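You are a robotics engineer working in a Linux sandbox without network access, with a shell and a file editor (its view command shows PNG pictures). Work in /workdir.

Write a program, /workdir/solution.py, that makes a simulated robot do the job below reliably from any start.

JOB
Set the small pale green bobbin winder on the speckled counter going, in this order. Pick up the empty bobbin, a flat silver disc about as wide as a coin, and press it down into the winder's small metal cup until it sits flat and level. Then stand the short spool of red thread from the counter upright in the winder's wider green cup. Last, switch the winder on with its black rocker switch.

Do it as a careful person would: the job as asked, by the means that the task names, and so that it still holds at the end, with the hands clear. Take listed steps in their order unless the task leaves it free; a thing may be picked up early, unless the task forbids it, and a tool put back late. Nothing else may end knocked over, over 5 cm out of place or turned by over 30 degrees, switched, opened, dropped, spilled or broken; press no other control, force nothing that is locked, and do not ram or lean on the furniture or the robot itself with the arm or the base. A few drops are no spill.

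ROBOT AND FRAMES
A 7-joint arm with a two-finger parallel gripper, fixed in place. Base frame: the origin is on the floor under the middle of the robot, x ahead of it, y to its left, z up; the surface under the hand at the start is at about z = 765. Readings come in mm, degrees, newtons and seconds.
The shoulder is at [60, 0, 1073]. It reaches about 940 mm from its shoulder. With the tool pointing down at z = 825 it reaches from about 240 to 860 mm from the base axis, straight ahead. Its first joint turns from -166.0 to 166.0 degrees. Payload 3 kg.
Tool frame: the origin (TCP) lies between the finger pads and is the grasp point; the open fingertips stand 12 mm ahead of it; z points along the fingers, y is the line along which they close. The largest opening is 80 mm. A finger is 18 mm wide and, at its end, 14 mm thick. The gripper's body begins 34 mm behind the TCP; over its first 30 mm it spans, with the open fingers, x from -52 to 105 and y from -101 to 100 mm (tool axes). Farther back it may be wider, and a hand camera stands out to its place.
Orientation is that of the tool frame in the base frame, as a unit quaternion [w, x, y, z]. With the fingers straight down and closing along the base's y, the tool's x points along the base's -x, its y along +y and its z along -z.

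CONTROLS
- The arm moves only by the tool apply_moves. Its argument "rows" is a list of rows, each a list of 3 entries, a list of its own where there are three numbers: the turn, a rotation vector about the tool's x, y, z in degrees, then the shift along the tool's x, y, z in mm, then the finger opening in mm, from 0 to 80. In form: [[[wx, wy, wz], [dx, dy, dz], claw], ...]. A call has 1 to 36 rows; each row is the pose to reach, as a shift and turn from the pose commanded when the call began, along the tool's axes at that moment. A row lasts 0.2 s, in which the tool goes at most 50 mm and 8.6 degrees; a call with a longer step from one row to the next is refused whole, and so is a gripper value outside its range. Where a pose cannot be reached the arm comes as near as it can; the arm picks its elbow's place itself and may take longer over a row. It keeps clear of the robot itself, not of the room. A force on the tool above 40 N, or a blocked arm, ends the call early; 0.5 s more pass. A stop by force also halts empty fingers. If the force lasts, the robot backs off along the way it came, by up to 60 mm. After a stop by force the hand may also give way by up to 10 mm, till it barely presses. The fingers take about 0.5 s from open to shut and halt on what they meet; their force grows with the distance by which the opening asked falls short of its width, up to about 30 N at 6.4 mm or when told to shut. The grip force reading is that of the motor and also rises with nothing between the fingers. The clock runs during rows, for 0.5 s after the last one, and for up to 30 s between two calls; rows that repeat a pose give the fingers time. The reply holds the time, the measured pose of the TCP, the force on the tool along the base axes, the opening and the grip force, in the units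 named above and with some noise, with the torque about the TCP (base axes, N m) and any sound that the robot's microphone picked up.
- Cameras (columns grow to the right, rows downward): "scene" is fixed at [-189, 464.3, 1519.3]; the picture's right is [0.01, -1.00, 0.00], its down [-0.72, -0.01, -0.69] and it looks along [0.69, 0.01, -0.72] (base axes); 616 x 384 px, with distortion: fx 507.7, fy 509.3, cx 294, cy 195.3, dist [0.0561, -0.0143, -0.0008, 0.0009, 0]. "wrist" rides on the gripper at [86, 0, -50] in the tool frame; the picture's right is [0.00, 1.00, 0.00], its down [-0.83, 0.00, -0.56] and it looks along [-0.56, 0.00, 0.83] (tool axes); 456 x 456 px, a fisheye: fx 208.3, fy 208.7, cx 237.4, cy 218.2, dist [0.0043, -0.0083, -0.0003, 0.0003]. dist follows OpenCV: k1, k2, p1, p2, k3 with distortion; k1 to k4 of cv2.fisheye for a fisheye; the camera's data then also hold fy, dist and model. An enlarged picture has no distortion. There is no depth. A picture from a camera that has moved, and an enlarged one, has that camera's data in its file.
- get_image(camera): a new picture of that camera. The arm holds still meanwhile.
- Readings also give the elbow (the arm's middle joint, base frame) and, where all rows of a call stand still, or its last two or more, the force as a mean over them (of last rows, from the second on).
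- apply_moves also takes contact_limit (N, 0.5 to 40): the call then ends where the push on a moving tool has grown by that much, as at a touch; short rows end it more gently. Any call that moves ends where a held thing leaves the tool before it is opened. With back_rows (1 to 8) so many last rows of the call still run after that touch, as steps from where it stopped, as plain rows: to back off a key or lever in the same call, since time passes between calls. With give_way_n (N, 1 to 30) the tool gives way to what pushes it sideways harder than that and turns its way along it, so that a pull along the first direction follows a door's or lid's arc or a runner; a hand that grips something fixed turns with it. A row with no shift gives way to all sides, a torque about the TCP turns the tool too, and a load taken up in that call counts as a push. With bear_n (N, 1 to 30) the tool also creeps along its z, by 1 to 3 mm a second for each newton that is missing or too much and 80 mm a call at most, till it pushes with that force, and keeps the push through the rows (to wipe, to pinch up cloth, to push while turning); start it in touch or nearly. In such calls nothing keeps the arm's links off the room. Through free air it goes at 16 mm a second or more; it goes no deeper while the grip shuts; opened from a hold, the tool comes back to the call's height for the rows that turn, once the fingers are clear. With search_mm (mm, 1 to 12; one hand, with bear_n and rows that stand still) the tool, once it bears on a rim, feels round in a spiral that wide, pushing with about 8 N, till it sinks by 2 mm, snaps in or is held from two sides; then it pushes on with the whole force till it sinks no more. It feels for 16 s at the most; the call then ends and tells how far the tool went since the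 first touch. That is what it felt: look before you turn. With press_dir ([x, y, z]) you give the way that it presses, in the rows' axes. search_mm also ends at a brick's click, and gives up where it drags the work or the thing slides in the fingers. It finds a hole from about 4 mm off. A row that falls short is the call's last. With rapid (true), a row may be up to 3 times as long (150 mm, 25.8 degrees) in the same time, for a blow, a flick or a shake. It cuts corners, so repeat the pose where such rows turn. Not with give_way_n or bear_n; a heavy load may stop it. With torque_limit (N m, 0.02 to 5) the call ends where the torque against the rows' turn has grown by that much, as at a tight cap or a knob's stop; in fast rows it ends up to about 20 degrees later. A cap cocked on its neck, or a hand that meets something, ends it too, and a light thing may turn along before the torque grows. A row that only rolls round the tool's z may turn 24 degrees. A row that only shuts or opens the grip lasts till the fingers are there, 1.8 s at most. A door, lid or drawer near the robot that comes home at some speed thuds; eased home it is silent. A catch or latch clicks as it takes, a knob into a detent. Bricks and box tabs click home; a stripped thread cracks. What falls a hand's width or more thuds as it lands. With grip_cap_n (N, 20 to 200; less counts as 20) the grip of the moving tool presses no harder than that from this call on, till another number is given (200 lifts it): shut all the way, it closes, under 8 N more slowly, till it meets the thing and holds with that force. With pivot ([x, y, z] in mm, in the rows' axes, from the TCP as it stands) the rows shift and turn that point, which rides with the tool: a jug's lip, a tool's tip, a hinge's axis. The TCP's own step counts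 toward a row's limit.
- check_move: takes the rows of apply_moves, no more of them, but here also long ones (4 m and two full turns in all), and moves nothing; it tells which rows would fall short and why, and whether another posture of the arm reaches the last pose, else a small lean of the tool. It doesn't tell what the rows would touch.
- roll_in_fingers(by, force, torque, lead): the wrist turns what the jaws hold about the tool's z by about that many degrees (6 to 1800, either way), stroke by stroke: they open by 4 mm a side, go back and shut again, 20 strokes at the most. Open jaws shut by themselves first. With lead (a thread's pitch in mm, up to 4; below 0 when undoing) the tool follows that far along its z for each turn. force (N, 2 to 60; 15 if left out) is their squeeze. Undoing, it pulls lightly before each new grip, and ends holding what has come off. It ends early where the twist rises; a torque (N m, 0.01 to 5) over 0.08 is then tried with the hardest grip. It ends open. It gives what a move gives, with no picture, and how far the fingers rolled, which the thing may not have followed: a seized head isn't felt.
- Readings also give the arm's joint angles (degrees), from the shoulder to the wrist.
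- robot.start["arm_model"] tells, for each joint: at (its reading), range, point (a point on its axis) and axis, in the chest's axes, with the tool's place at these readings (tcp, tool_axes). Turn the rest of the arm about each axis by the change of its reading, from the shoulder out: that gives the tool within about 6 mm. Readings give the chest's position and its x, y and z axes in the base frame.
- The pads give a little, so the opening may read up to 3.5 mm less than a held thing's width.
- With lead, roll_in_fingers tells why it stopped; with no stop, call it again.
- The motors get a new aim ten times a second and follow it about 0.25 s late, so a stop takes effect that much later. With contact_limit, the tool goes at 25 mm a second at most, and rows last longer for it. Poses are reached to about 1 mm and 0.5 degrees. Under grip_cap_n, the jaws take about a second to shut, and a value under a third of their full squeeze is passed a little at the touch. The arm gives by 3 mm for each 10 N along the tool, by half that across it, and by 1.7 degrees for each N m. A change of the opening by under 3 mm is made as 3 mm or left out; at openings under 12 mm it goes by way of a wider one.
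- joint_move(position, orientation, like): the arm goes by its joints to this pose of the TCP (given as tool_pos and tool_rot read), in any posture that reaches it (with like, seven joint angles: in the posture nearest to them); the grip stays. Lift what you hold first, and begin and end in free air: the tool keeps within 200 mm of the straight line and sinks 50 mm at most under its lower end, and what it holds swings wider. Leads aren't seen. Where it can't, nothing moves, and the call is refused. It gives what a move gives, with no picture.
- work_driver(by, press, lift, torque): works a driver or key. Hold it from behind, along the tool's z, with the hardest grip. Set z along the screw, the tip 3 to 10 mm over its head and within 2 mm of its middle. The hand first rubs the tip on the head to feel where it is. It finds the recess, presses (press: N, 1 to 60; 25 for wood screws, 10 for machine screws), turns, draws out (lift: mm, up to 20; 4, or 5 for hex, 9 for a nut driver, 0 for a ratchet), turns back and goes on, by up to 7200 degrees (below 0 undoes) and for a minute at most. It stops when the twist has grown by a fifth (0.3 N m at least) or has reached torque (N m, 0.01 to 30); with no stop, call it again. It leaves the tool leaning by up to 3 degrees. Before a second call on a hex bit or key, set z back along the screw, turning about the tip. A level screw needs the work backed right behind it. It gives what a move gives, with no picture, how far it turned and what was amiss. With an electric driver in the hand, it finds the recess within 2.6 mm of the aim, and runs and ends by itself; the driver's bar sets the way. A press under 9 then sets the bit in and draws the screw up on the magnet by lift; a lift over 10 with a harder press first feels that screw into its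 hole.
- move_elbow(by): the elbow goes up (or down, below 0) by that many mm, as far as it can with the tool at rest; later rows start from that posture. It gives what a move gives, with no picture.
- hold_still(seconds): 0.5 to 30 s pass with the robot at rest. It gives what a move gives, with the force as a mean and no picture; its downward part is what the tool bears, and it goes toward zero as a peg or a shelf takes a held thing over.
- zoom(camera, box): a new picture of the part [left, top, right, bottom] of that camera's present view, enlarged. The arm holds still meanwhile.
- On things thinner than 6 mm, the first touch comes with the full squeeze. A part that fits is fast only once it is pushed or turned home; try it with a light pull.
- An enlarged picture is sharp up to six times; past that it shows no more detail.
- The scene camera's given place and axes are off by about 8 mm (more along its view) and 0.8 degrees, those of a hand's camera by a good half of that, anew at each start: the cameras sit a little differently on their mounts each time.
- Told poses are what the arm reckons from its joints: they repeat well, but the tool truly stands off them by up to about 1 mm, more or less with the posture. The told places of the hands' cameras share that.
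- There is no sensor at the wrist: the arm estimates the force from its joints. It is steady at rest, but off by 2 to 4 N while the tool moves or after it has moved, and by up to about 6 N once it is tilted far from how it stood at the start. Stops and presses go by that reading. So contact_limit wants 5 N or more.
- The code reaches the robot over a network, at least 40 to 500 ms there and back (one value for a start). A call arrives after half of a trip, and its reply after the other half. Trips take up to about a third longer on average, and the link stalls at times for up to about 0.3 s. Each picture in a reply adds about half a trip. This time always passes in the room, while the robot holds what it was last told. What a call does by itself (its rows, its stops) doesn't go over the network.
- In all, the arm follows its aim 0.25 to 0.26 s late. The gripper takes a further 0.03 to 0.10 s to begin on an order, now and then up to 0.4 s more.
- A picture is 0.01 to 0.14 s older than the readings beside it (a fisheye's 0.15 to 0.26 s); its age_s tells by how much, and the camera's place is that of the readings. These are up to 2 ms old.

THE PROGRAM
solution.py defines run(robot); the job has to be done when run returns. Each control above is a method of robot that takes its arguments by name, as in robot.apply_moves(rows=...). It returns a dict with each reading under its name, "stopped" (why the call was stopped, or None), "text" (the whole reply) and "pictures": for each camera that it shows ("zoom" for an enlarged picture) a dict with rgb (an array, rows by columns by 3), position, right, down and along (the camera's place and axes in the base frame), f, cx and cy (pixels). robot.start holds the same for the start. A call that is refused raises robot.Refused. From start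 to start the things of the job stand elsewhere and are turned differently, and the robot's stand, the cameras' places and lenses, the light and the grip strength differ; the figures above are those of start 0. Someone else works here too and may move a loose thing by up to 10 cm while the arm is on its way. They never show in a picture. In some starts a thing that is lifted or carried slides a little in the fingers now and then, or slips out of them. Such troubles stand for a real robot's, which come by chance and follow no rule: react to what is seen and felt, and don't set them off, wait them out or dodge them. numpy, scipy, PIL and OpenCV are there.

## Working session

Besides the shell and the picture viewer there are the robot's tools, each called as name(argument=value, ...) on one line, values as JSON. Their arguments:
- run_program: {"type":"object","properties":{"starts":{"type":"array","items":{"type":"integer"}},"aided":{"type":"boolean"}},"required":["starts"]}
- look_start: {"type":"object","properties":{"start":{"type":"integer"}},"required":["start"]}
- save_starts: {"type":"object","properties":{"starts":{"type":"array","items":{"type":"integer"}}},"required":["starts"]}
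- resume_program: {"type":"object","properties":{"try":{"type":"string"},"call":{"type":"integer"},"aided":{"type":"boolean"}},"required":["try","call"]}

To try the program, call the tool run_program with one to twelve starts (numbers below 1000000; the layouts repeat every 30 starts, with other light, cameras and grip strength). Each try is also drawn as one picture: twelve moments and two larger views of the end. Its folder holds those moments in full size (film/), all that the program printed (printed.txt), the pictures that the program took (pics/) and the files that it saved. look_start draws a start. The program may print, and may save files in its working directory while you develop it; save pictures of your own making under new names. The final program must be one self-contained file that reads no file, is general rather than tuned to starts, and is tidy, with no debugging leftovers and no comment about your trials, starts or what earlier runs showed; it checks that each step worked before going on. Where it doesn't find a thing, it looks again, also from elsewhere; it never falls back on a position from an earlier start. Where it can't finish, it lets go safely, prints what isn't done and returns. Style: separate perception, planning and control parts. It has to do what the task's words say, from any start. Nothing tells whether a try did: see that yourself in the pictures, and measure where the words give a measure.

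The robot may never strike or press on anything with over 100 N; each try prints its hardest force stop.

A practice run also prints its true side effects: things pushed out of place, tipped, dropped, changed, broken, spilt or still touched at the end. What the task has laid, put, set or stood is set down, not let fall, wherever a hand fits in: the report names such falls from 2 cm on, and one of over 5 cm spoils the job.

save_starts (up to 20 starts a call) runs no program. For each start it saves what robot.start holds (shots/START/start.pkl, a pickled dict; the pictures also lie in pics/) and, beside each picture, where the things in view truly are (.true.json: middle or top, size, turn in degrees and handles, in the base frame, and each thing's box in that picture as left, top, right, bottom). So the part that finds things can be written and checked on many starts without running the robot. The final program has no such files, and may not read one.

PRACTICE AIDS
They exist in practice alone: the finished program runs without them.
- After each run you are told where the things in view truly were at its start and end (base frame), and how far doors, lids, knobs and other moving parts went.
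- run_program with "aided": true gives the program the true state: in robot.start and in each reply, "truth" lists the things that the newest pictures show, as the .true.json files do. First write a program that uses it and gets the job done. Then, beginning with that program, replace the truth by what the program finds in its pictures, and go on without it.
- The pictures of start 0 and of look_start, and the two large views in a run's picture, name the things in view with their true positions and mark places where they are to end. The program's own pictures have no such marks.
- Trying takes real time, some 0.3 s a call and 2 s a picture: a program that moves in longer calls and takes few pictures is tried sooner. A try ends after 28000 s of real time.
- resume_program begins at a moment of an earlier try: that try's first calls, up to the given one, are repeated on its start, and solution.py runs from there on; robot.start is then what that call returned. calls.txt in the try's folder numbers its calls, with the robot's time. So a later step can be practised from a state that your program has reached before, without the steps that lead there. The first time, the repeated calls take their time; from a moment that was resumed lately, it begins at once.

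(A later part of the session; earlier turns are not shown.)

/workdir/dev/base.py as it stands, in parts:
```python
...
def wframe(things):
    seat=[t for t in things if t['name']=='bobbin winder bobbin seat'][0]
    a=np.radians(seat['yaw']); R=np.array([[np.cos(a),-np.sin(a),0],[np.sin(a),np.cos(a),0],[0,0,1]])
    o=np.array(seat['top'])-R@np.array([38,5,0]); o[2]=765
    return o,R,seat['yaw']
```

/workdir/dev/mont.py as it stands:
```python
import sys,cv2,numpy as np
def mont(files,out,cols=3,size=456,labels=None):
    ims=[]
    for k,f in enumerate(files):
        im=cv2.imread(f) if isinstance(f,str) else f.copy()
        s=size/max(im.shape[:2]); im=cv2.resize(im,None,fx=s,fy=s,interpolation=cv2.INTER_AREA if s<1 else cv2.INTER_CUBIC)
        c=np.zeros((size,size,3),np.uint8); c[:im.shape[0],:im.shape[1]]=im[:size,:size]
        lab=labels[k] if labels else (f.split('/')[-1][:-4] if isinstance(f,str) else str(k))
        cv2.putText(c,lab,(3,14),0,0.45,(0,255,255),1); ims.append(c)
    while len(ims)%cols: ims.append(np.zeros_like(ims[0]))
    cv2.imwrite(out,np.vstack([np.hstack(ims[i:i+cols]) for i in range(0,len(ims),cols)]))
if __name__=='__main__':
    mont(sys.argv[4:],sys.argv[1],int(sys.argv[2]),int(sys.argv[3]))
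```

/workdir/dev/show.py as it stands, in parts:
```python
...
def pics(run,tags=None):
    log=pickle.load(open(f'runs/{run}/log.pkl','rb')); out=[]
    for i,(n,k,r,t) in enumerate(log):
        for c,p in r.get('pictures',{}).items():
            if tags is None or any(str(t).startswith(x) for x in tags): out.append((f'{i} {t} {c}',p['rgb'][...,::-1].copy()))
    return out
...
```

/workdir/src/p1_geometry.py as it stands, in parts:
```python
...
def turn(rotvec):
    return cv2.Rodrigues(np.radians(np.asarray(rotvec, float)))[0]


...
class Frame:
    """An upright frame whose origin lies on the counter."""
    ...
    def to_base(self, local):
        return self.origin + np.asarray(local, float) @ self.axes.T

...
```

View /workdir/m0.png

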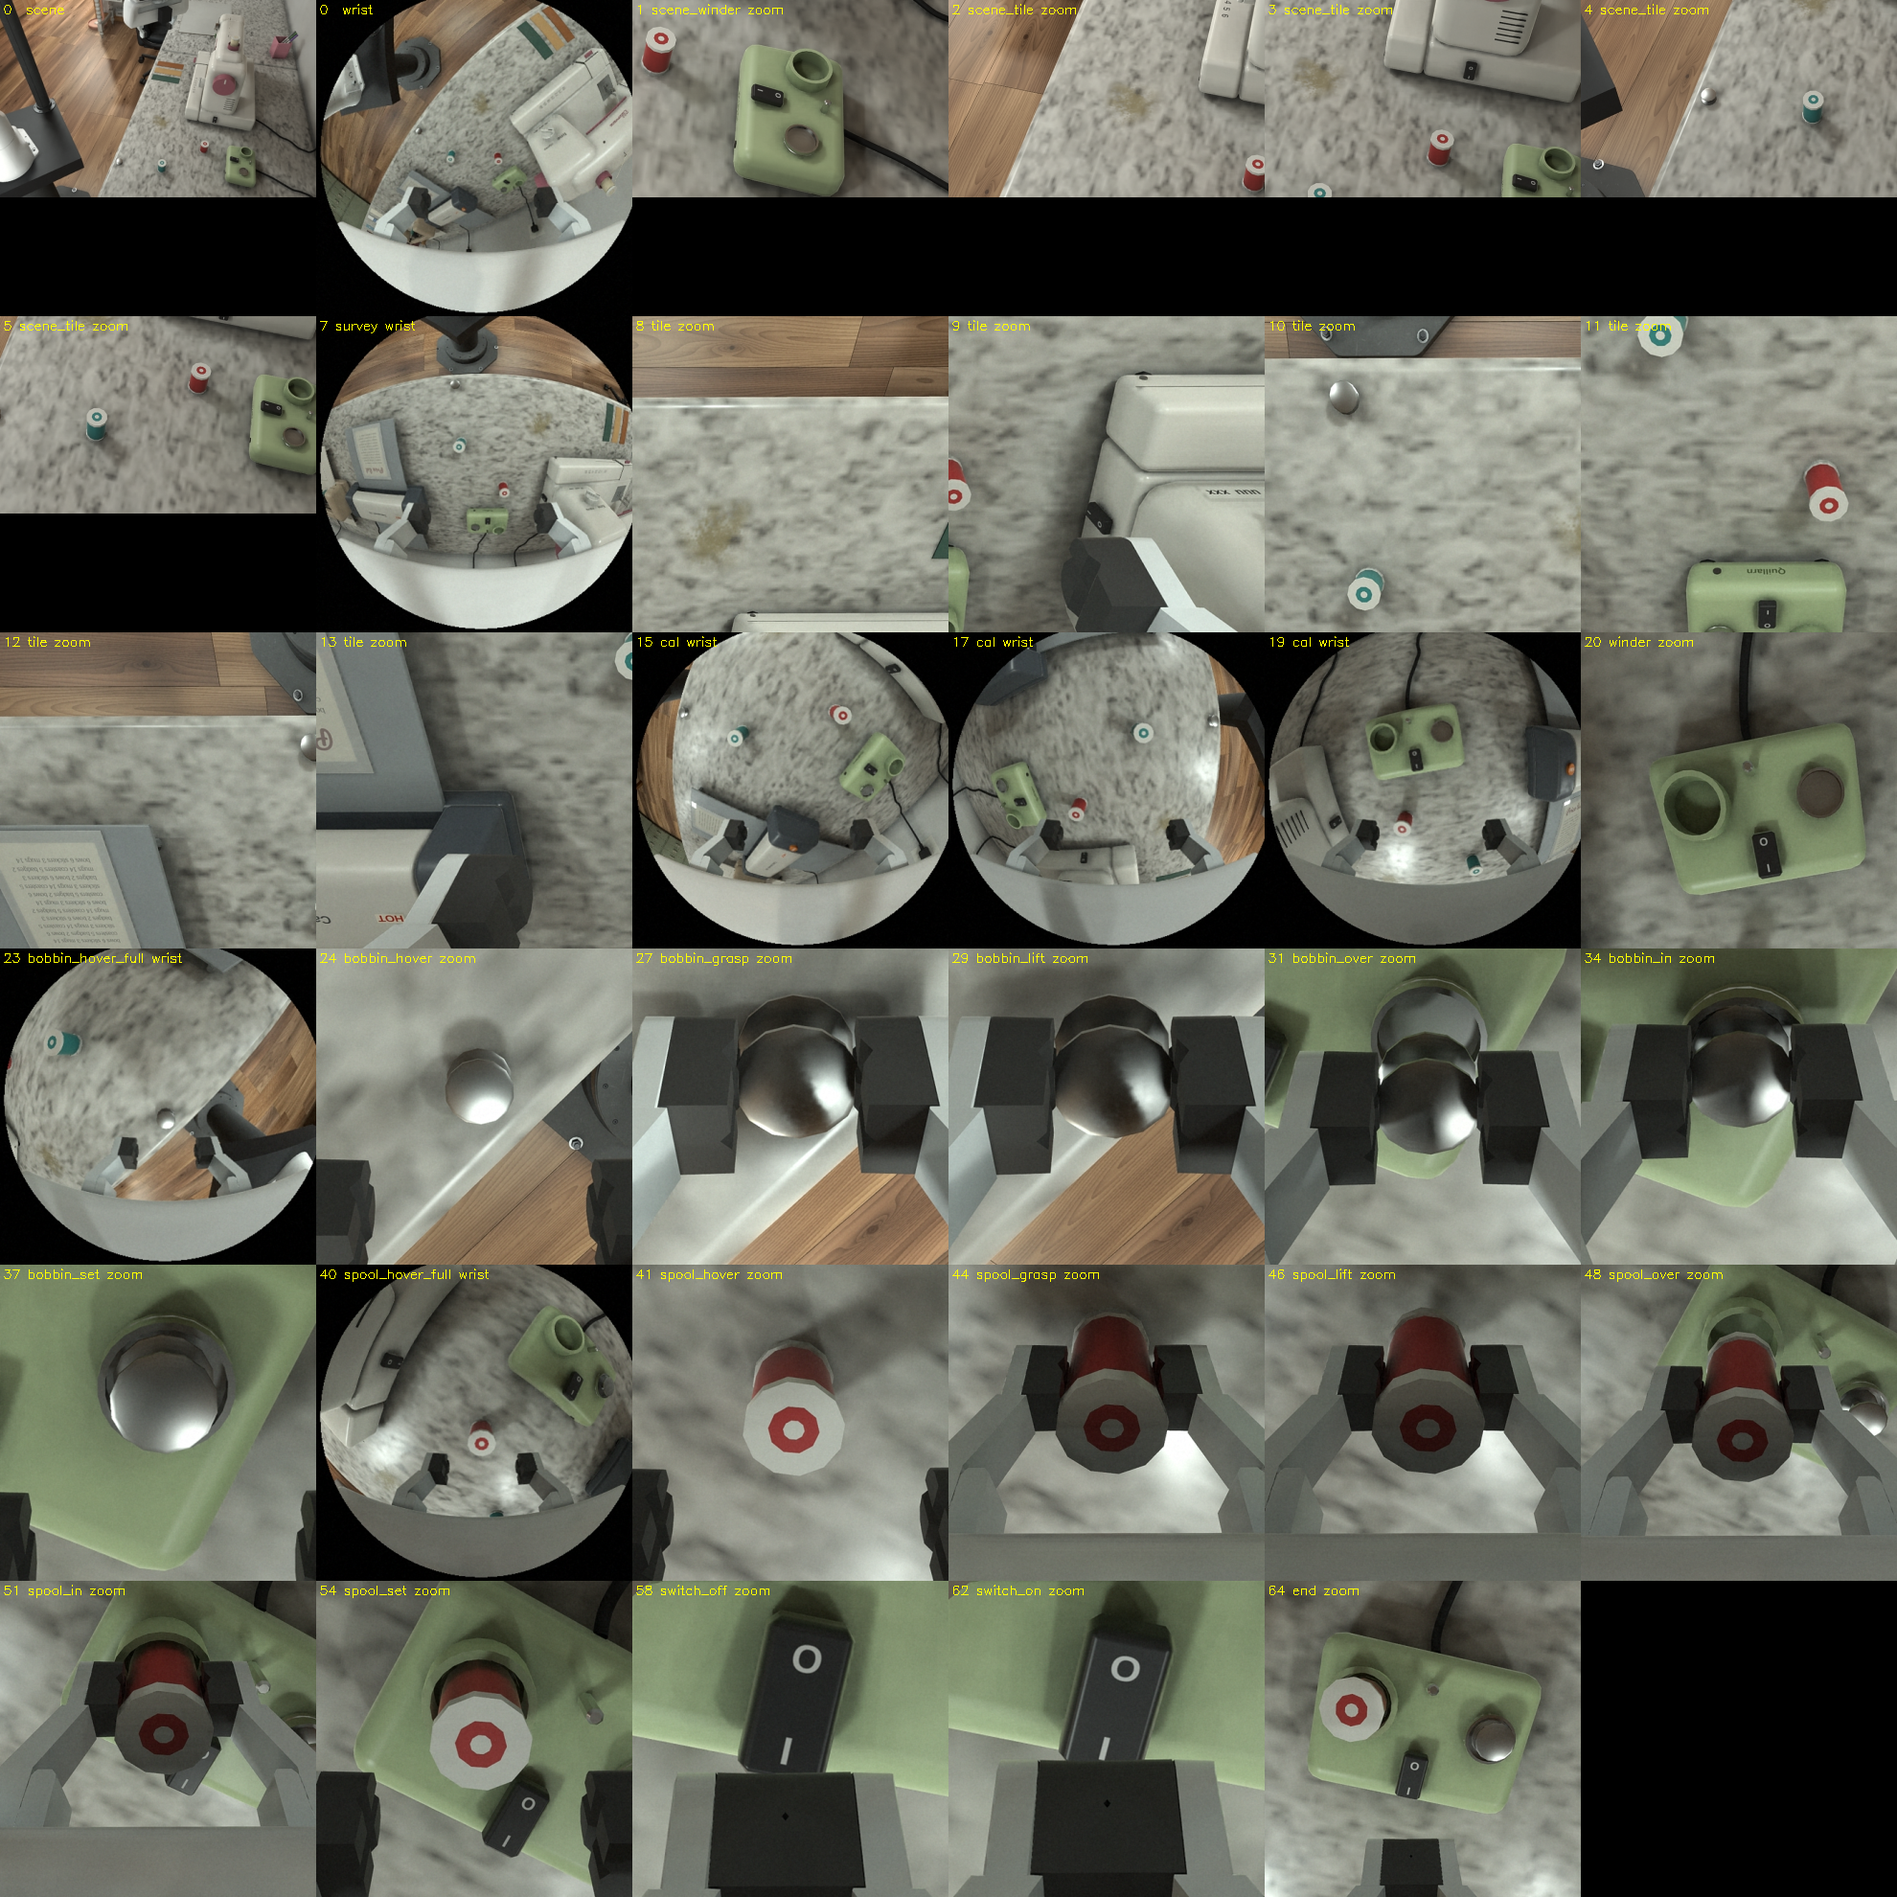

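save_starts(starts=[30,31,32,33,34,35,36,37,38,39,40,41,42,43,44,45,46,47,48,49])

```text
shots/30: start.pkl, pics/000_scene.true.json, pics/000_wrist.true.json
shots/31: start.pkl, pics/000_scene.true.json, pics/000_wrist.true.json
shots/32: start.pkl, pics/000_scene.true.json, pics/000_wrist.true.json
shots/33: start.pkl, pics/000_scene.true.json, pics/000_wrist.true.json
shots/34: start.pkl, pics/000_scene.true.json, pics/000_wrist.true.json
shots/35: start.pkl, pics/000_scene.true.json, pics/000_wrist.true.json
shots/36: start.pkl, pics/000_scene.true.json, pics/000_wrist.true.json
shots/37: start.pkl, pics/000_scene.true.json, pics/000_wrist.true.json
shots/38: start.pkl, pics/000_scene.true.json, pics/000_wrist.true.json
shots/39: start.pkl, pics/000_scene.true.json, pics/000_wrist.true.json
shots/40: start.pkl, pics/000_scene.true.json, pics/000_wrist.true.json
shots/41: start.pkl, pics/000_scene.true.json, pics/000_wrist.true.json
shots/42: start.pkl, pics/000_scene.true.json, pics/000_wrist.true.json
shots/43: start.pkl, pics/000_scene.true.json, pics/000_wrist.true.json
shots/44: start.pkl, pics/000_scene.true.json, pics/000_wrist.true.json
shots/45: start.pkl, pics/000_scene.true.json, pics/000_wrist.true.json
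shots/46: start.pkl, pics/000_scene.true.json, pics/000_wrist.true.json
shots/47: start.pkl, pics/000_scene.true.json, pics/000_wrist.true.json
shots/48: start.pkl, pics/000_scene.true.json, pics/000_wrist.true.json
shots/49: start.pkl, pics/000_scene.true.json, pics/000_wrist.true.json
```

save_starts(starts=[50,51,52,53,54,55,56,57,58,59,60,61,62,63,64,65,66,67,68,69])

```text
shots/50: start.pkl, pics/000_scene.true.json, pics/000_wrist.true.json
shots/51: start.pkl, pics/000_scene.true.json, pics/000_wrist.true.json
shots/52: start.pkl, pics/000_scene.true.json, pics/000_wrist.true.json
shots/53: start.pkl, pics/000_scene.true.json, pics/000_wrist.true.json
shots/54: start.pkl, pics/000_scene.true.json, pics/000_wrist.true.json
shots/55: start.pkl, pics/000_scene.true.json, pics/000_wrist.true.json
shots/56: start.pkl, pics/000_scene.true.json, pics/000_wrist.true.json
shots/57: start.pkl, pics/000_scene.true.json, pics/000_wrist.true.json
shots/58: start.pkl, pics/000_scene.true.json, pics/000_wrist.true.json
shots/59: start.pkl, pics/000_scene.true.json, pics/000_wrist.true.json
shots/60: start.pkl, pics/000_scene.true.json, pics/000_wrist.true.json
shots/61: start.pkl, pics/000_scene.true.json, pics/000_wrist.true.json
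shots/62: start.pkl, pics/000_scene.true.json, pics/000_wrist.true.json
shots/63: start.pkl, pics/000_scene.true.json, pics/000_wrist.true.json
shots/64: start.pkl, pics/000_scene.true.json, pics/000_wrist.true.json
shots/65: start.pkl, pics/000_scene.true.json, pics/000_wrist.true.json
shots/66: start.pkl, pics/000_scene.true.json, pics/000_wrist.true.json
shots/67: start.pkl, pics/000_scene.true.json, pics/000_wrist.true.json
shots/68: start.pkl, pics/000_scene.true.json, pics/000_wrist.true.json
shots/69: start.pkl, pics/000_scene.true.json, pics/000_wrist.true.json
```

save_starts(starts=[70,71,72,73,74,75,76,77,78,79,80,81,82,83,84,85,86,87,88,89])

```text
shots/70: start.pkl, pics/000_scene.true.json, pics/000_wrist.true.json
shots/71: start.pkl, pics/000_scene.true.json, pics/000_wrist.true.json
shots/72: start.pkl, pics/000_scene.true.json, pics/000_wrist.true.json
shots/73: start.pkl, pics/000_scene.true.json, pics/000_wrist.true.json
shots/74: start.pkl, pics/000_scene.true.json, pics/000_wrist.true.json
shots/75: start.pkl, pics/000_scene.true.json, pics/000_wrist.true.json
shots/76: start.pkl, pics/000_scene.true.json, pics/000_wrist.true.json
shots/77: start.pkl, pics/000_scene.true.json, pics/000_wrist.true.json
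shots/78: start.pkl, pics/000_scene.true.json, pics/000_wrist.true.json
shots/79: start.pkl, pics/000_scene.true.json, pics/000_wrist.true.json
shots/80: start.pkl, pics/000_scene.true.json, pics/000_wrist.true.json
shots/81: start.pkl, pics/000_scene.true.json, pics/000_wrist.true.json
shots/82: start.pkl, pics/000_scene.true.json, pics/000_wrist.true.json
shots/83: start.pkl, pics/000_scene.true.json, pics/000_wrist.true.json
shots/84: start.pkl, pics/000_scene.true.json, pics/000_wrist.true.json
shots/85: start.pkl, pics/000_scene.true.json, pics/000_wrist.true.json
shots/86: start.pkl, pics/000_scene.true.json, pics/000_wrist.true.json
shots/87: start.pkl, pics/000_scene.true.json, pics/000_wrist.true.json
shots/88: start.pkl, pics/000_scene.true.json, pics/000_wrist.true.json
shots/89: start.pkl, pics/000_scene.true.json, pics/000_wrist.true.json
```

```bash
cd /workdir && python - <<'E'
import sys,pickle,cv2,numpy as np
ims=[]
for k in range(30,60):
    s=pickle.load(open(f'shots/{k}/start.pkl','rb')); im=cv2.resize(s['pictures']['scene']['rgb'][...,::-1],(385,240),interpolation=cv2.INTER_AREA).copy()
    cv2.putText(im,str(k),(3,14),0,.5,(0,255,255),1); ims.append(im)
cv2.imwrite('m0.png',np.vstack([np.hstack(ims[i:i+5]) for i in range(0,30,5)]))
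print({k:(v if k!='rgb' else v.shape) for k,v in s['pictures']['scene'].items()}); print({k:(v if k!='rgb' else v.shape) for k,v in s['pictures']['wrist'].items()})
E
```

```text
{'position': array([-203.9,  607.5, 1606. ]), 'right': array([-0.232 , -0.9727,  0.    ]), 'down': array([-0.782 ,  0.1866, -0.5947]), 'along': array([ 0.5784, -0.138 , -0.804 ]), 'f': 460.6, 'cx': 294.0, 'cy': 195.3, 'fy': 462.1, 'dist': array([ 0.0561, -0.0143, -0.0008,  0.0009,  0.    ]), 'model': 'radial', 'age_s': 0.03, 'rgb': (384, 616, 3)}
{'position': array([ 264.1,  203. , 1210. ]), 'right': array([-2.e-04,  1.e+00, -8.e-04]), 'down': array([8.273e-01, 6.000e-04, 5.619e-01]), 'along': array([ 5.619e-01, -5.000e-04, -8.273e-01]), 'f': 208.3, 'cx': 237.4, 'cy': 218.2, 'fy': 208.7, 'dist': array([ 0.0043, -0.0083, -0.0003,  0.0003]), 'model': 'fisheye', 'age_s': 0.2, 'rgb': (456, 456, 3)}
```

View /workdir/m0.png

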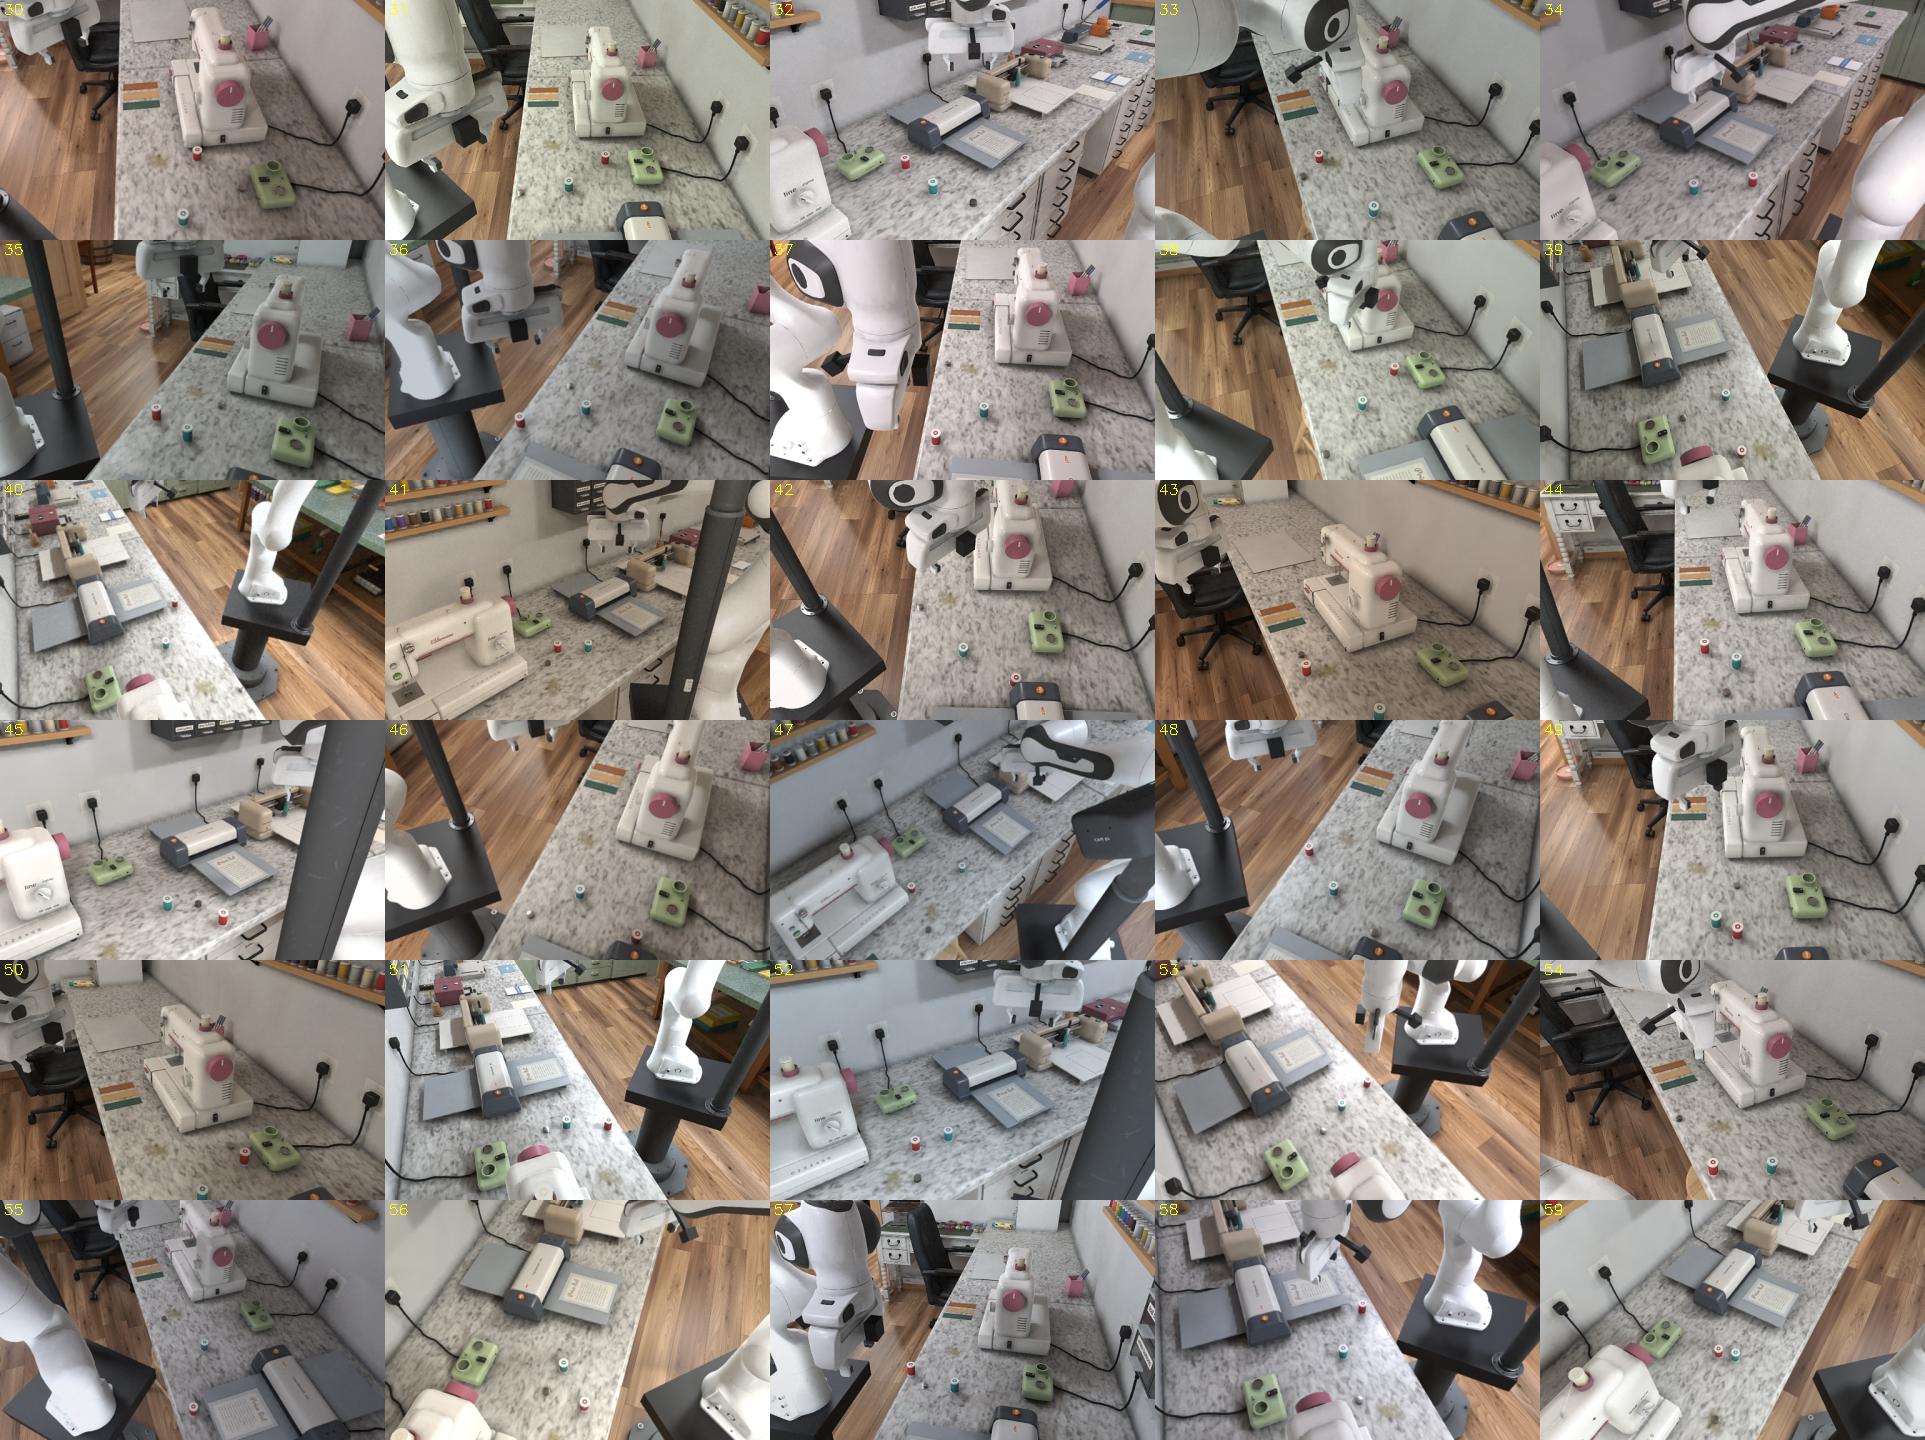

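```bash
cd /workdir && python - <<'E'
import sys,pickle,json,cv2,numpy as np
sys.path.insert(0,'dev')
from base import *
for l in range(30):
    row=[]
    for k in (l,l+30,l+60):
        s=pickle.load(open(f'shots/{k}/start.pkl','rb')); t=json.load(open(f'shots/{k}/pics/000_scene.true.json'))['things']
        o,R,yaw=wframe(t); L=lambda p:((np.array(p)-o)@R).round().astype(int).tolist()
        row.append((o[:2].round().astype(int).tolist(),int(yaw),L(t[0]['centre']),L(t[2]['centre']),L(s['tool_pos']),t[1]['top'][2],s['chest position'][2]))
    print(l,row[0], 'SAME' if row[0]==row[1]==row[2] else row[1:])
E
```

```text
0 ([418, 657], -45, [-10, -77, 6], [-132, -183, 21], [297, -292, 332], 811.0, 1073.0) [([418, 657], -45, [-9, -77, 6], [-132, -183, 21], [-203, -487, 353], 811.0, 1072.9), ([418, 657], -45, [-9, -77, 6], [-132, -183, 21], [20, -248, 322], 811.0, 1072.9)]
1 ([488, 657], -45, [80, -395, 6], [-43, -122, 21], [-165, -332, 385], 811.0, 1072.9) [([488, 657], -45, [80, -395, 6], [-43, -122, 21], [317, -449, 401], 811.0, 1073.0), ([488, 657], -45, [80, -396, 6], [-43, -122, 21], [-34, -454, 360], 811.0, 1073.0)]
2 ([488, 657], -45, [111, -363, 6], [90, -105, 21], [-63, -451, 311], 811.0, 1073.0) [([488, 657], -45, [111, -363, 6], [90, -105, 21], [182, -285, 363], 811.0, 1073.0), ([488, 657], -45, [111, -363, 6], [90, -105, 21], [-186, -531, 306], 811.0, 1073.0)]
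3 ([710, 220], -90, [-114, -404, 6], [-158, -338, 21], [-177, -345, 361], 811.0, 1072.9) [([710, 220], -90, [-114, -404, 6], [-158, -338, 21], [-58, -313, 356], 811.0, 1073.0), ([710, 220], -90, [-114, -404, 6], [-158, -338, 21], [280, -306, 318], 811.0, 1073.0)]
4 ([760, 120], -90, [-80, -72, 6], [194, -374, 21], [277, -392, 338], 811.0, 1073.0) [([760, 120], -90, [-80, -72, 6], [194, -374, 21], [115, -267, 332], 811.0, 1072.9), ([760, 120], -90, [-80, -72, 6], [194, -374, 21], [161, -299, 343], 811.0, 1073.0)]
5 ([347, 657], -45, [-93, -211, 6], [25, -359, 21], [145, -231, 357], 811.0, 1072.8) [([347, 657], -45, [-93, -211, 6], [25, -359, 21], [-29, -301, 359], 811.0, 1073.1), ([347, 657], -45, [-93, -211, 6], [25, -359, 21], [347, -351, 408], 811.0, 1073.1)]
6 ([488, 657], -45, [-2, -337, 6], [194, -399, 21], [-85, -396, 352], 811.0, 1073.2) [([488, 657], -45, [-2, -337, 6], [194, -399, 21], [204, -367, 328], 811.0, 1073.0), ([488, 657], -45, [-2, -337, 6], [194, -399, 21], [230, -368, 373], 811.0, 1073.2)]
7 ([760, 170], -90, [-155, -380, 6], [179, -379, 21], [-127, -360, 374], 811.0, 1073.0) [([760, 170], -90, [-155, -380, 6], [179, -379, 21], [365, -402, 367], 811.0, 1073.1), ([760, 170], -90, [-155, -380, 6], [179, -379, 21], [-62, -365, 340], 811.0, 1073.0)]
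8 ([488, 657], -45, [192, -401, 6], [-31, -98, 21], [-236, -519, 355], 811.0, 1073.1) [([488, 657], -45, [192, -401, 6], [-31, -98, 21], [-2, -263, 324], 811.0, 1073.0), ([488, 657], -45, [192, -401, 6], [-31, -98, 21], [409, -420, 334], 811.0, 1073.1)]
9 ([382, 622], -45, [46, -94, 6], [-123, -230, 21], [-201, -385, 329], 811.0, 1073.0) [([382, 622], -45, [46, -94, 6], [-123, -230, 21], [398, -205, 318], 811.0, 1073.1), ([382, 622], -45, [46, -94, 6], [-123, -230, 21], [-198, -331, 402], 811.0, 1072.9)]
10 ([453, 693], -45, [-193, -408, 6], [252, -369, 21], [-226, -530, 376], 811.0, 1072.9) [([453, 693], -45, [-193, -408, 6], [252, -369, 21], [389, -341, 391], 811.0, 1073.0), ([453, 693], -45, [-193, -408, 6], [252, -369, 21], [54, -268, 329], 811.0, 1073.0)]
11 ([418, 587], -45, [-85, -207, 6], [-16, -180, 21], [-229, -414, 404], 811.0, 1073.0) [([418, 587], -45, [-85, -207, 6], [-16, -180, 21], [209, -233, 359], 811.0, 1073.1), ([418, 586], -45, [-86, -206, 6], [-17, -179, 21], [169, -209, 407], 811.0, 1072.9)]
12 ([453, 622], -45, [-97, -392, 6], [160, -106, 21], [91, -276, 390], 811.0, 1073.1) [([453, 622], -45, [-97, -392, 6], [160, -106, 21], [35, -282, 373], 811.0, 1073.2), ([453, 622], -45, [-97, -392, 6], [160, -106, 21], [-6, -326, 348], 811.0, 1073.0)]
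13 ([453, 693], -45, [-228, -349, 6], [-149, -360, 21], [-267, -599, 337], 811.0, 1073.2) [([453, 693], -45, [-228, -349, 6], [-149, -360, 21], [-250, -567, 313], 811.0, 1072.9), ([453, 693], -45, [-228, -349, 6], [-149, -360, 21], [150, -405, 403], 811.0, 1073.0)]
14 ([418, 657], -45, [160, -291, 6], [-2, -333, 21], [318, -415, 326], 811.0, 1072.9) [([418, 657], -45, [160, -291, 6], [-2, -333, 21], [-92, -332, 412], 811.0, 1073.0), ([418, 657], -45, [160, -291, 6], [-2, -333, 21], [-11, -397, 353], 811.0, 1073.0)]
15 ([418, 657], -45, [155, -287, 6], [167, -385, 21], [-75, -467, 311], 811.0, 1072.9) [([418, 657], -45, [155, -287, 6], [167, -385, 21], [398, -419, 338], 811.0, 1073.0), ([418, 657], -45, [155, -287, 6], [167, -385, 21], [246, -355, 363], 811.0, 1072.8)]
16 ([418, 657], -45, [181, -358, 6], [138, -64, 21], [223, -320, 380], 811.0, 1073.1) [([418, 657], -45, [181, -358, 6], [138, -64, 21], [-105, -452, 367], 811.0, 1073.0), ([418, 657], -45, [181, -358, 6], [138, -64, 21], [2, -385, 406], 811.0, 1073.0)]
17 ([418, 657], -45, [-193, -346, 6], [-133, -182, 21], [-55, -324, 386], 811.0, 1073.0) [([418, 657], -45, [-193, -346, 6], [-133, -182, 21], [300, -325, 397], 811.0, 1073.0), ([418, 657], -45, [-193, -346, 6], [-133, -182, 21], [41, -307, 350], 811.0, 1073.0)]
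18 ([382, 693], -45, [136, -95, 6], [-26, -385, 21], [422, -300, 389], 811.0, 1073.0) [([382, 693], -45, [136, -95, 6], [-26, -385, 21], [-9, -440, 354], 811.0, 1072.9), ([382, 693], -45, [136, -95, 6], [-26, -385, 21], [-164, -464, 400], 811.0, 1072.9)]
19 ([453, 693], -45, [-59, -187, 6], [105, -198, 21], [-161, -496, 335], 811.0, 1072.9) [([453, 693], -45, [-59, -187, 6], [105, -198, 21], [12, -274, 373], 811.0, 1072.9), ([453, 693], -45, [-59, -187, 6], [106, -197, 21], [-122, -520, 327], 811.0, 1072.9)]
20 ([382, 693], -45, [-68, -94, 6], [-3, -91, 21], [-158, -370, 400], 811.0, 1072.9) [([382, 693], -45, [-68, -94, 6], [-3, -91, 21], [-173, -533, 329], 811.0, 1073.0), ([382, 693], -45, [-68, -94, 6], [-3, -91, 21], [189, -276, 375], 811.0, 1073.0)]
21 ([418, 728], -45, [80, -181, 6], [20, -377, 21], [25, -489, 351], 811.0, 1072.8) [([418, 728], -45, [80, -181, 6], [20, -377, 21], [429, -340, 333], 811.0, 1073.0), ([418, 728], -45, [80, -181, 6], [20, -377, 21], [-184, -586, 350], 811.0, 1073.2)]
22 ([418, 657], -45, [-79, -334, 6], [-34, -233, 21], [406, -255, 309], 811.0, 1073.0) [([418, 657], -45, [-79, -334, 6], [-34, -233, 21], [266, -336, 390], 811.0, 1073.0), ([418, 657], -45, [-79, -334, 6], [-34, -233, 21], [-32, -255, 358], 811.0, 1073.0)]
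23 ([453, 693], -45, [33, -150, 6], [98, -382, 21], [245, -284, 355], 811.0, 1073.0) [([453, 693], -45, [34, -151, 6], [99, -381, 21], [69, -349, 306], 811.0, 1073.0), ([453, 693], -45, [33, -150, 6], [98, -382, 21], [306, -347, 386], 811.0, 1072.9)]
24 ([760, 170], -90, [-220, -403, 6], [7, -389, 21], [308, -243, 369], 811.0, 1073.1) [([760, 170], -90, [-220, -403, 6], [7, -389, 21], [-129, -378, 319], 811.0, 1073.0), ([760, 170], -90, [-220, -403, 6], [7, -389, 21], [-85, -290, 309], 811.0, 1072.9)]
25 ([418, 587], -45, [-119, -353, 6], [287, -371, 21], [140, -226, 325], 811.0, 1073.0) [([418, 586], -45, [-120, -352, 6], [286, -370, 21], [-274, -426, 328], 811.0, 1072.9), ([418, 587], -45, [-119, -353, 6], [287, -371, 21], [285, -311, 309], 811.0, 1073.0)]
26 ([453, 622], -45, [-14, -227, 6], [-21, -342, 21], [216, -301, 411], 811.0, 1073.0) [([453, 622], -45, [-15, -228, 6], [-21, -342, 21], [318, -400, 354], 811.0, 1073.0), ([453, 622], -45, [-15, -228, 6], [-21, -342, 21], [374, -384, 370], 811.0, 1073.0)]
27 ([760, 170], -90, [71, -347, 6], [20, -409, 21], [-33, -415, 377], 811.0, 1073.0) [([760, 170], -90, [71, -347, 6], [20, -409, 21], [369, -374, 334], 811.0, 1073.1), ([760, 170], -90, [71, -347, 6], [20, -409, 21], [-92, -351, 342], 811.0, 1073.1)]
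28 ([418, 586], -45, [-83, -239, 6], [213, -373, 21], [-54, -183, 347], 811.0, 1073.0) [([418, 587], -45, [-82, -240, 6], [213, -373, 21], [137, -226, 305], 811.0, 1073.1), ([418, 587], -45, [-82, -240, 6], [213, -373, 21], [-248, -409, 316], 811.0, 1073.0)]
29 ([382, 693], -45, [-132, -303, 6], [54, -197, 21], [428, -253, 326], 811.0, 1072.8) [([382, 693], -45, [-132, -303, 6], [54, -197, 21], [325, -369, 395], 811.0, 1072.9), ([382, 693], -45, [-132, -303, 6], [54, -197, 21], [205, -275, 339], 811.0, 1073.0)]
```

```bash
cd /workdir && cat > src/p2a_view.py <<'E'


# ======================================================================================================
# Perception: cameras
# ======================================================================================================

class View:
    """One picture with its camera's geometry; mount corrects the camera's place (3 shifts, 3 turns, its own axes)."""

    def __init__(self, picture, mount=(0.0,) * 6):
        axes = Rotation.from_matrix(np.column_stack([picture[k] for k in ("right", "down", "along")])).as_matrix()
        self.picture, self.rgb = picture, picture["rgb"]
        self.eye, self.axes = picture["position"] + axes @ mount[:3], axes @ turn(mount[3:])
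        self.focal = np.array([picture["f"], picture.get("fy", picture["f"])])
        self.middle = np.array([picture["cx"], picture["cy"]])
        self.size = np.array(self.rgb.shape[1::-1])
        self.fisheye = picture.get("model") == "fisheye"
        self.lens = np.asarray(picture.get("dist", (0.0, 0.0)))[:4 if self.fisheye else 2]

    def stretch(self, radius):
        return np.polyval([*self.lens[::-1], 1.0], radius ** 2)

    def project(self, points):
        local = (points - self.eye) @ self.axes
        off = np.hypot(local[..., 0], local[..., 1]) + 1e-9
        radius = np.arctan2(off, local[..., 2])
        if not self.fisheye:
            radius = np.tan(np.minimum(radius, 1.05))
        return local[..., :2] * (radius * self.stretch(radius) / off)[..., None] * self.focal + self.middle

    def rays(self, pixels):
        flat = (np.asarray(pixels, float) - self.middle) / self.focal
        radius = seen = np.linalg.norm(flat, axis=-1, keepdims=True) + 1e-9
        for _ in range(4):
            radius = seen / self.stretch(radius)
        angle = radius if self.fisheye else np.arctan(radius)
        return np.concatenate([flat * np.sin(angle) / seen, np.cos(angle)], axis=-1) @ self.axes.T

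    def on_level(self, pixels, z):
        rays = self.rays(pixels)
        return self.eye + rays * ((z - self.eye[2]) / np.minimum(rays[..., 2:], -1e-3))

    def scale(self, point):
        """Pixels for each mm at that point."""
        return self.focal[0] / np.linalg.norm(point - self.eye)

    def shows(self, points, border=0.0):
        pixels = self.project(points)
        inside = np.all((pixels >= border) & (pixels <= self.size - 1 - border), axis=-1)
        return inside & (np.linalg.norm(pixels - self.middle, axis=-1) < 222 - border) if self.fisheye else inside

    def sample(self, image, points):
        """The values of an image that matches this picture, where the points appear."""
        pixels = self.project(points).astype(np.float32)
        rows = pixels.reshape(-1, pixels.shape[-2], 2)
        values = np.concatenate([cv2.remap(image, rows[k:k + 30000], None, cv2.INTER_LINEAR)
                                 for k in range(0, len(rows), 30000)])
        return values.reshape(pixels.shape[:-1] + image.shape[2:])
E
cat > dev/data.py <<'E'
import pickle,json,glob,sys,time,numpy as np,cv2
sys.path.insert(0,'dev')
from mont import mont
def src(*parts):
    g={}
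    import types
    m=types.ModuleType('sol'); sys.modules['sol']=m
    exec(compile(''.join(open(f).read() for f in sorted(glob.glob('src/p*.py')) if not parts or any(f.startswith('src/'+p) for p in parts)),'sol','exec'),m.__dict__); return m
def shot(k):
    s=pickle.load(open(f'shots/{k}/start.pkl','rb')); s['truth']=json.load(open(f'shots/{k}/pics/000_scene.true.json'))['things']; return s
def log(run): return pickle.load(open(f'runs/{run}/log.pkl','rb'))
RUNS=['006_start21']+['007_start%d'%k for k in(0,1,2,3,4,5,6,8)]
def tframe(S,tr):
    seat=tr[1]; return S.Frame(np.array(seat['top'])-S.turn(S.UP*seat['yaw'])@[38,5,0],seat['yaw'])
def pic(r): return list(r['pictures'].values())[0]
E
python - <<'E'
import sys; sys.path.insert(0,'dev')
from data import *
S=src('p0','p1','p2a')
np.set_printoptions(precision=2,suppress=True,linewidth=200)
D={}
for k in range(90):
    s=shot(k); F=tframe(S,s['truth'])
    for cam in('scene','wrist'):
        v=S.View(s['pictures'][cam]); L=np.log(v.rgb.astype(np.float32)+4); C=np.dstack([L[...,0]-L[...,1],L[...,2]-L[...,1],L[...,1]])
        g=np.array([[x,y,0] for x in range(-100,160,8) for y in range(-380,-150,8)],float); P=F.to_base(g)
        ok=v.shows(P,3)
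        if ok.sum()<100: continue
        c=np.median(v.sample(C,P)[ok],0); D.setdefault(cam+' counter',[]).append(c)
        m=(v.rgb.max(2)>60)&(v.rgb.max(2)<245)&(abs(C[...,:2]).max(2)<.25); gw=np.median(C[m],0); D.setdefault(cam+' greyworld-counter',[]).append(gw-c)
        if cam=='scene':
            g=np.array([[x,y,43] for x in range(-50,51,5) for y in range(-30,31,5)],float); a=v.sample(C,F.to_base(g)); a=a[a[:,1]<c[1]-.2]; D.setdefault('winder',[]).append(np.median(a,0)-c)
for k,a in D.items(): a=np.array(a); print(k,len(a),a.min(0),np.median(a,0),a.max(0))
E
```

```text
scene counter 90 [-0.14 -0.14  4.81] [ 0.02 -0.04  5.13] [0.12 0.06 5.55]
scene greyworld-counter 90 [-0.03 -0.04 -0.46] [ 0.   -0.   -0.12] [0.02 0.03 0.17]
winder 90 [-0.14 -0.25 -0.51] [-0.1  -0.22 -0.23] [-0.07 -0.21 -0.06]
wrist counter 90 [-0.07 -0.13  4.75] [ 0.02 -0.04  5.11] [0.09 0.04 5.44]
wrist greyworld-counter 90 [-0.02 -0.01 -0.16] [-0.    0.   -0.06] [0.   0.02 0.19]
```

```bash
cd /workdir && python - <<'E'
import sys; sys.path.insert(0,'dev')
from data import *
S=src('p0','p1','p2a')
np.set_printoptions(precision=2,suppress=True,linewidth=200)
def chroma(v):
    L=np.log(v.rgb.astype(np.float32)+4); return np.dstack([L[...,0]-L[...,1],L[...,2]-L[...,1],L[...,1]])
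def white(v):
    C=chroma(v); m=(v.rgb.max(2)>60)&(v.rgb.max(2)<245)&(abs(C[...,:2]).max(2)<.25); return np.median(C[m],0)
import matplotlib; matplotlib.use('Agg')
E
python - <<'E'
import sys; sys.path.insert(0,'dev')
from data import *
S=src('p0','p1','p2a')
np.set_printoptions(precision=2,suppress=True,linewidth=200)
def chroma(v):
    L=np.log(v.rgb.astype(np.float32)+4); return np.dstack([L[...,0]-L[...,1],L[...,2]-L[...,1],L[...,1]])
def white(v):
    C=chroma(v); m=(v.rgb.max(2)>60)&(v.rgb.max(2)<245)&(abs(C[...,:2]).max(2)<.25); return np.median(C[m],0)
ims=[]
for run in RUNS:
    L=log(run); F=tframe(S,L[0][2]['truth']); w=white(S.View(L[0][2]['pictures']['wrist'])); ws=white(S.View(L[0][2]['pictures']['scene']))
    print(run,'white',w,'others',[white(S.View(pic(r)))[:2].round(2).tolist() for n,k,r,t in L if t in('survey','cal') and r['pictures']])
    for n,k,r,t in L:
        if t in('winder','scene_winder') and r['pictures']:
            v=S.View(pic(r)); g=np.array([[x,y,43] for x in range(-10,20,3) for y in range(-5,20,3)],float); a=v.sample(chroma(v),F.to_base(g)); print('   ',t,np.median(a,0)-(w if t=='winder' else ws),a.std(0))
        if t=='survey' and r['pictures']: ims.append(pic(r)['rgb'][...,::-1])
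mont(ims,'m0.png',3,600)
E
```

```text
006_start21 white [-0.01 -0.03  5.11] others [[-0.0, -0.029999999329447746], [-0.009999999776482582, -0.029999999329447746], [-0.009999999776482582, -0.029999999329447746], [0.0, -0.03999999910593033]]
    scene_winder [-0.1  -0.2   0.02] [0.03 0.06 0.33]
    winder [-0.09 -0.22 -0.03] [0.01 0.01 0.18]
007_start0 white [-0.02  0.01  5.06] others [[-0.019999999552965164, 0.009999999776482582], [-0.019999999552965164, 0.009999999776482582], [-0.019999999552965164, 0.009999999776482582], [-0.019999999552965164, 0.009999999776482582]]
    scene_winder [-0.09 -0.21 -0.24] [0.05 0.08 0.23]
    winder [-0.1  -0.22 -0.16] [0.01 0.02 0.13]
007_start1 white [-0.02 -0.08  5.03] others [[-0.019999999552965164, -0.07999999821186066], [-0.019999999552965164, -0.07999999821186066], [-0.019999999552965164, -0.07999999821186066], [-0.009999999776482582, -0.09000000357627869]]
    scene_winder [-0.1  -0.22  0.05] [0.01 0.01 0.13]
    winder [-0.1  -0.23 -0.22] [0.01 0.05 0.25]
007_start2 white [ 0.02 -0.03  5.06] others [[0.019999999552965164, -0.029999999329447746], [0.019999999552965164, -0.019999999552965164], [0.019999999552965164, -0.019999999552965164], [0.019999999552965164, -0.029999999329447746]]
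    scene_winder [-0.01 -0.06 -0.33] [0.06 0.09 0.32]
    winder [-0.1  -0.22 -0.13] [0.01 0.01 0.09]
007_start3 white [-0.02  0.01  4.84] others [[-0.019999999552965164, 0.009999999776482582], [-0.019999999552965164, 0.009999999776482582], [-0.019999999552965164, 0.009999999776482582], [-0.019999999552965164, 0.009999999776482582]]
    scene_winder [-0.1  -0.23 -0.04] [0.02 0.02 0.19]
    winder [-0.1  -0.22  0.01] [0.01 0.01 0.13]
007_start4 white [-0.01 -0.03  4.87] others [[-0.009999999776482582, -0.029999999329447746], [-0.009999999776482582, -0.029999999329447746], [-0.009999999776482582, -0.029999999329447746], [-0.009999999776482582, -0.03999999910593033]]
    scene_winder [ 0.01 -0.02 -0.23] [0.05 0.11 0.26]
    winder [-0.09 -0.22  0.1 ] [0.03 0.02 0.14]
007_start5 white [ 0.01 -0.03  5.06] others [[0.009999999776482582, -0.03999999910593033], [0.009999999776482582, -0.03999999910593033], [0.009999999776482582, -0.03999999910593033], [0.019999999552965164, -0.03999999910593033]]
    scene_winder [-0.08 -0.21 -0.11] [0.04 0.07 0.18]
    winder [-0.09 -0.22 -0.03] [0.01 0.01 0.09]
007_start6 white [-0.06 -0.01  5.03] others [[-0.05999999865889549, -0.009999999776482582], [-0.05999999865889549, -0.009999999776482582], [-0.05999999865889549, -0.009999999776482582], [-0.05000000074505806, -0.009999999776482582]]
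    scene_winder [-0.08 -0.22 -0.07] [0.03 0.06 0.35]
    winder [-0.09 -0.22  0.08] [0.01 0.01 0.14]
007_start8 white [-0.01  0.    4.91] others [[-0.009999999776482582, 0.009999999776482582], [-0.019999999552965164, 0.019999999552965164], [-0.019999999552965164, 0.019999999552965164], [-0.009999999776482582, 0.009999999776482582]]
    scene_winder [-0.07 -0.22  0.01] [0.03 0.03 0.11]
    winder [-0.1  -0.2   0.06] [0.01 0.01 0.07]Traceback (most recent call last):
  File "<stdin>", line 9, in <module>
ModuleNotFoundError: No module named 'matplotlib'
```

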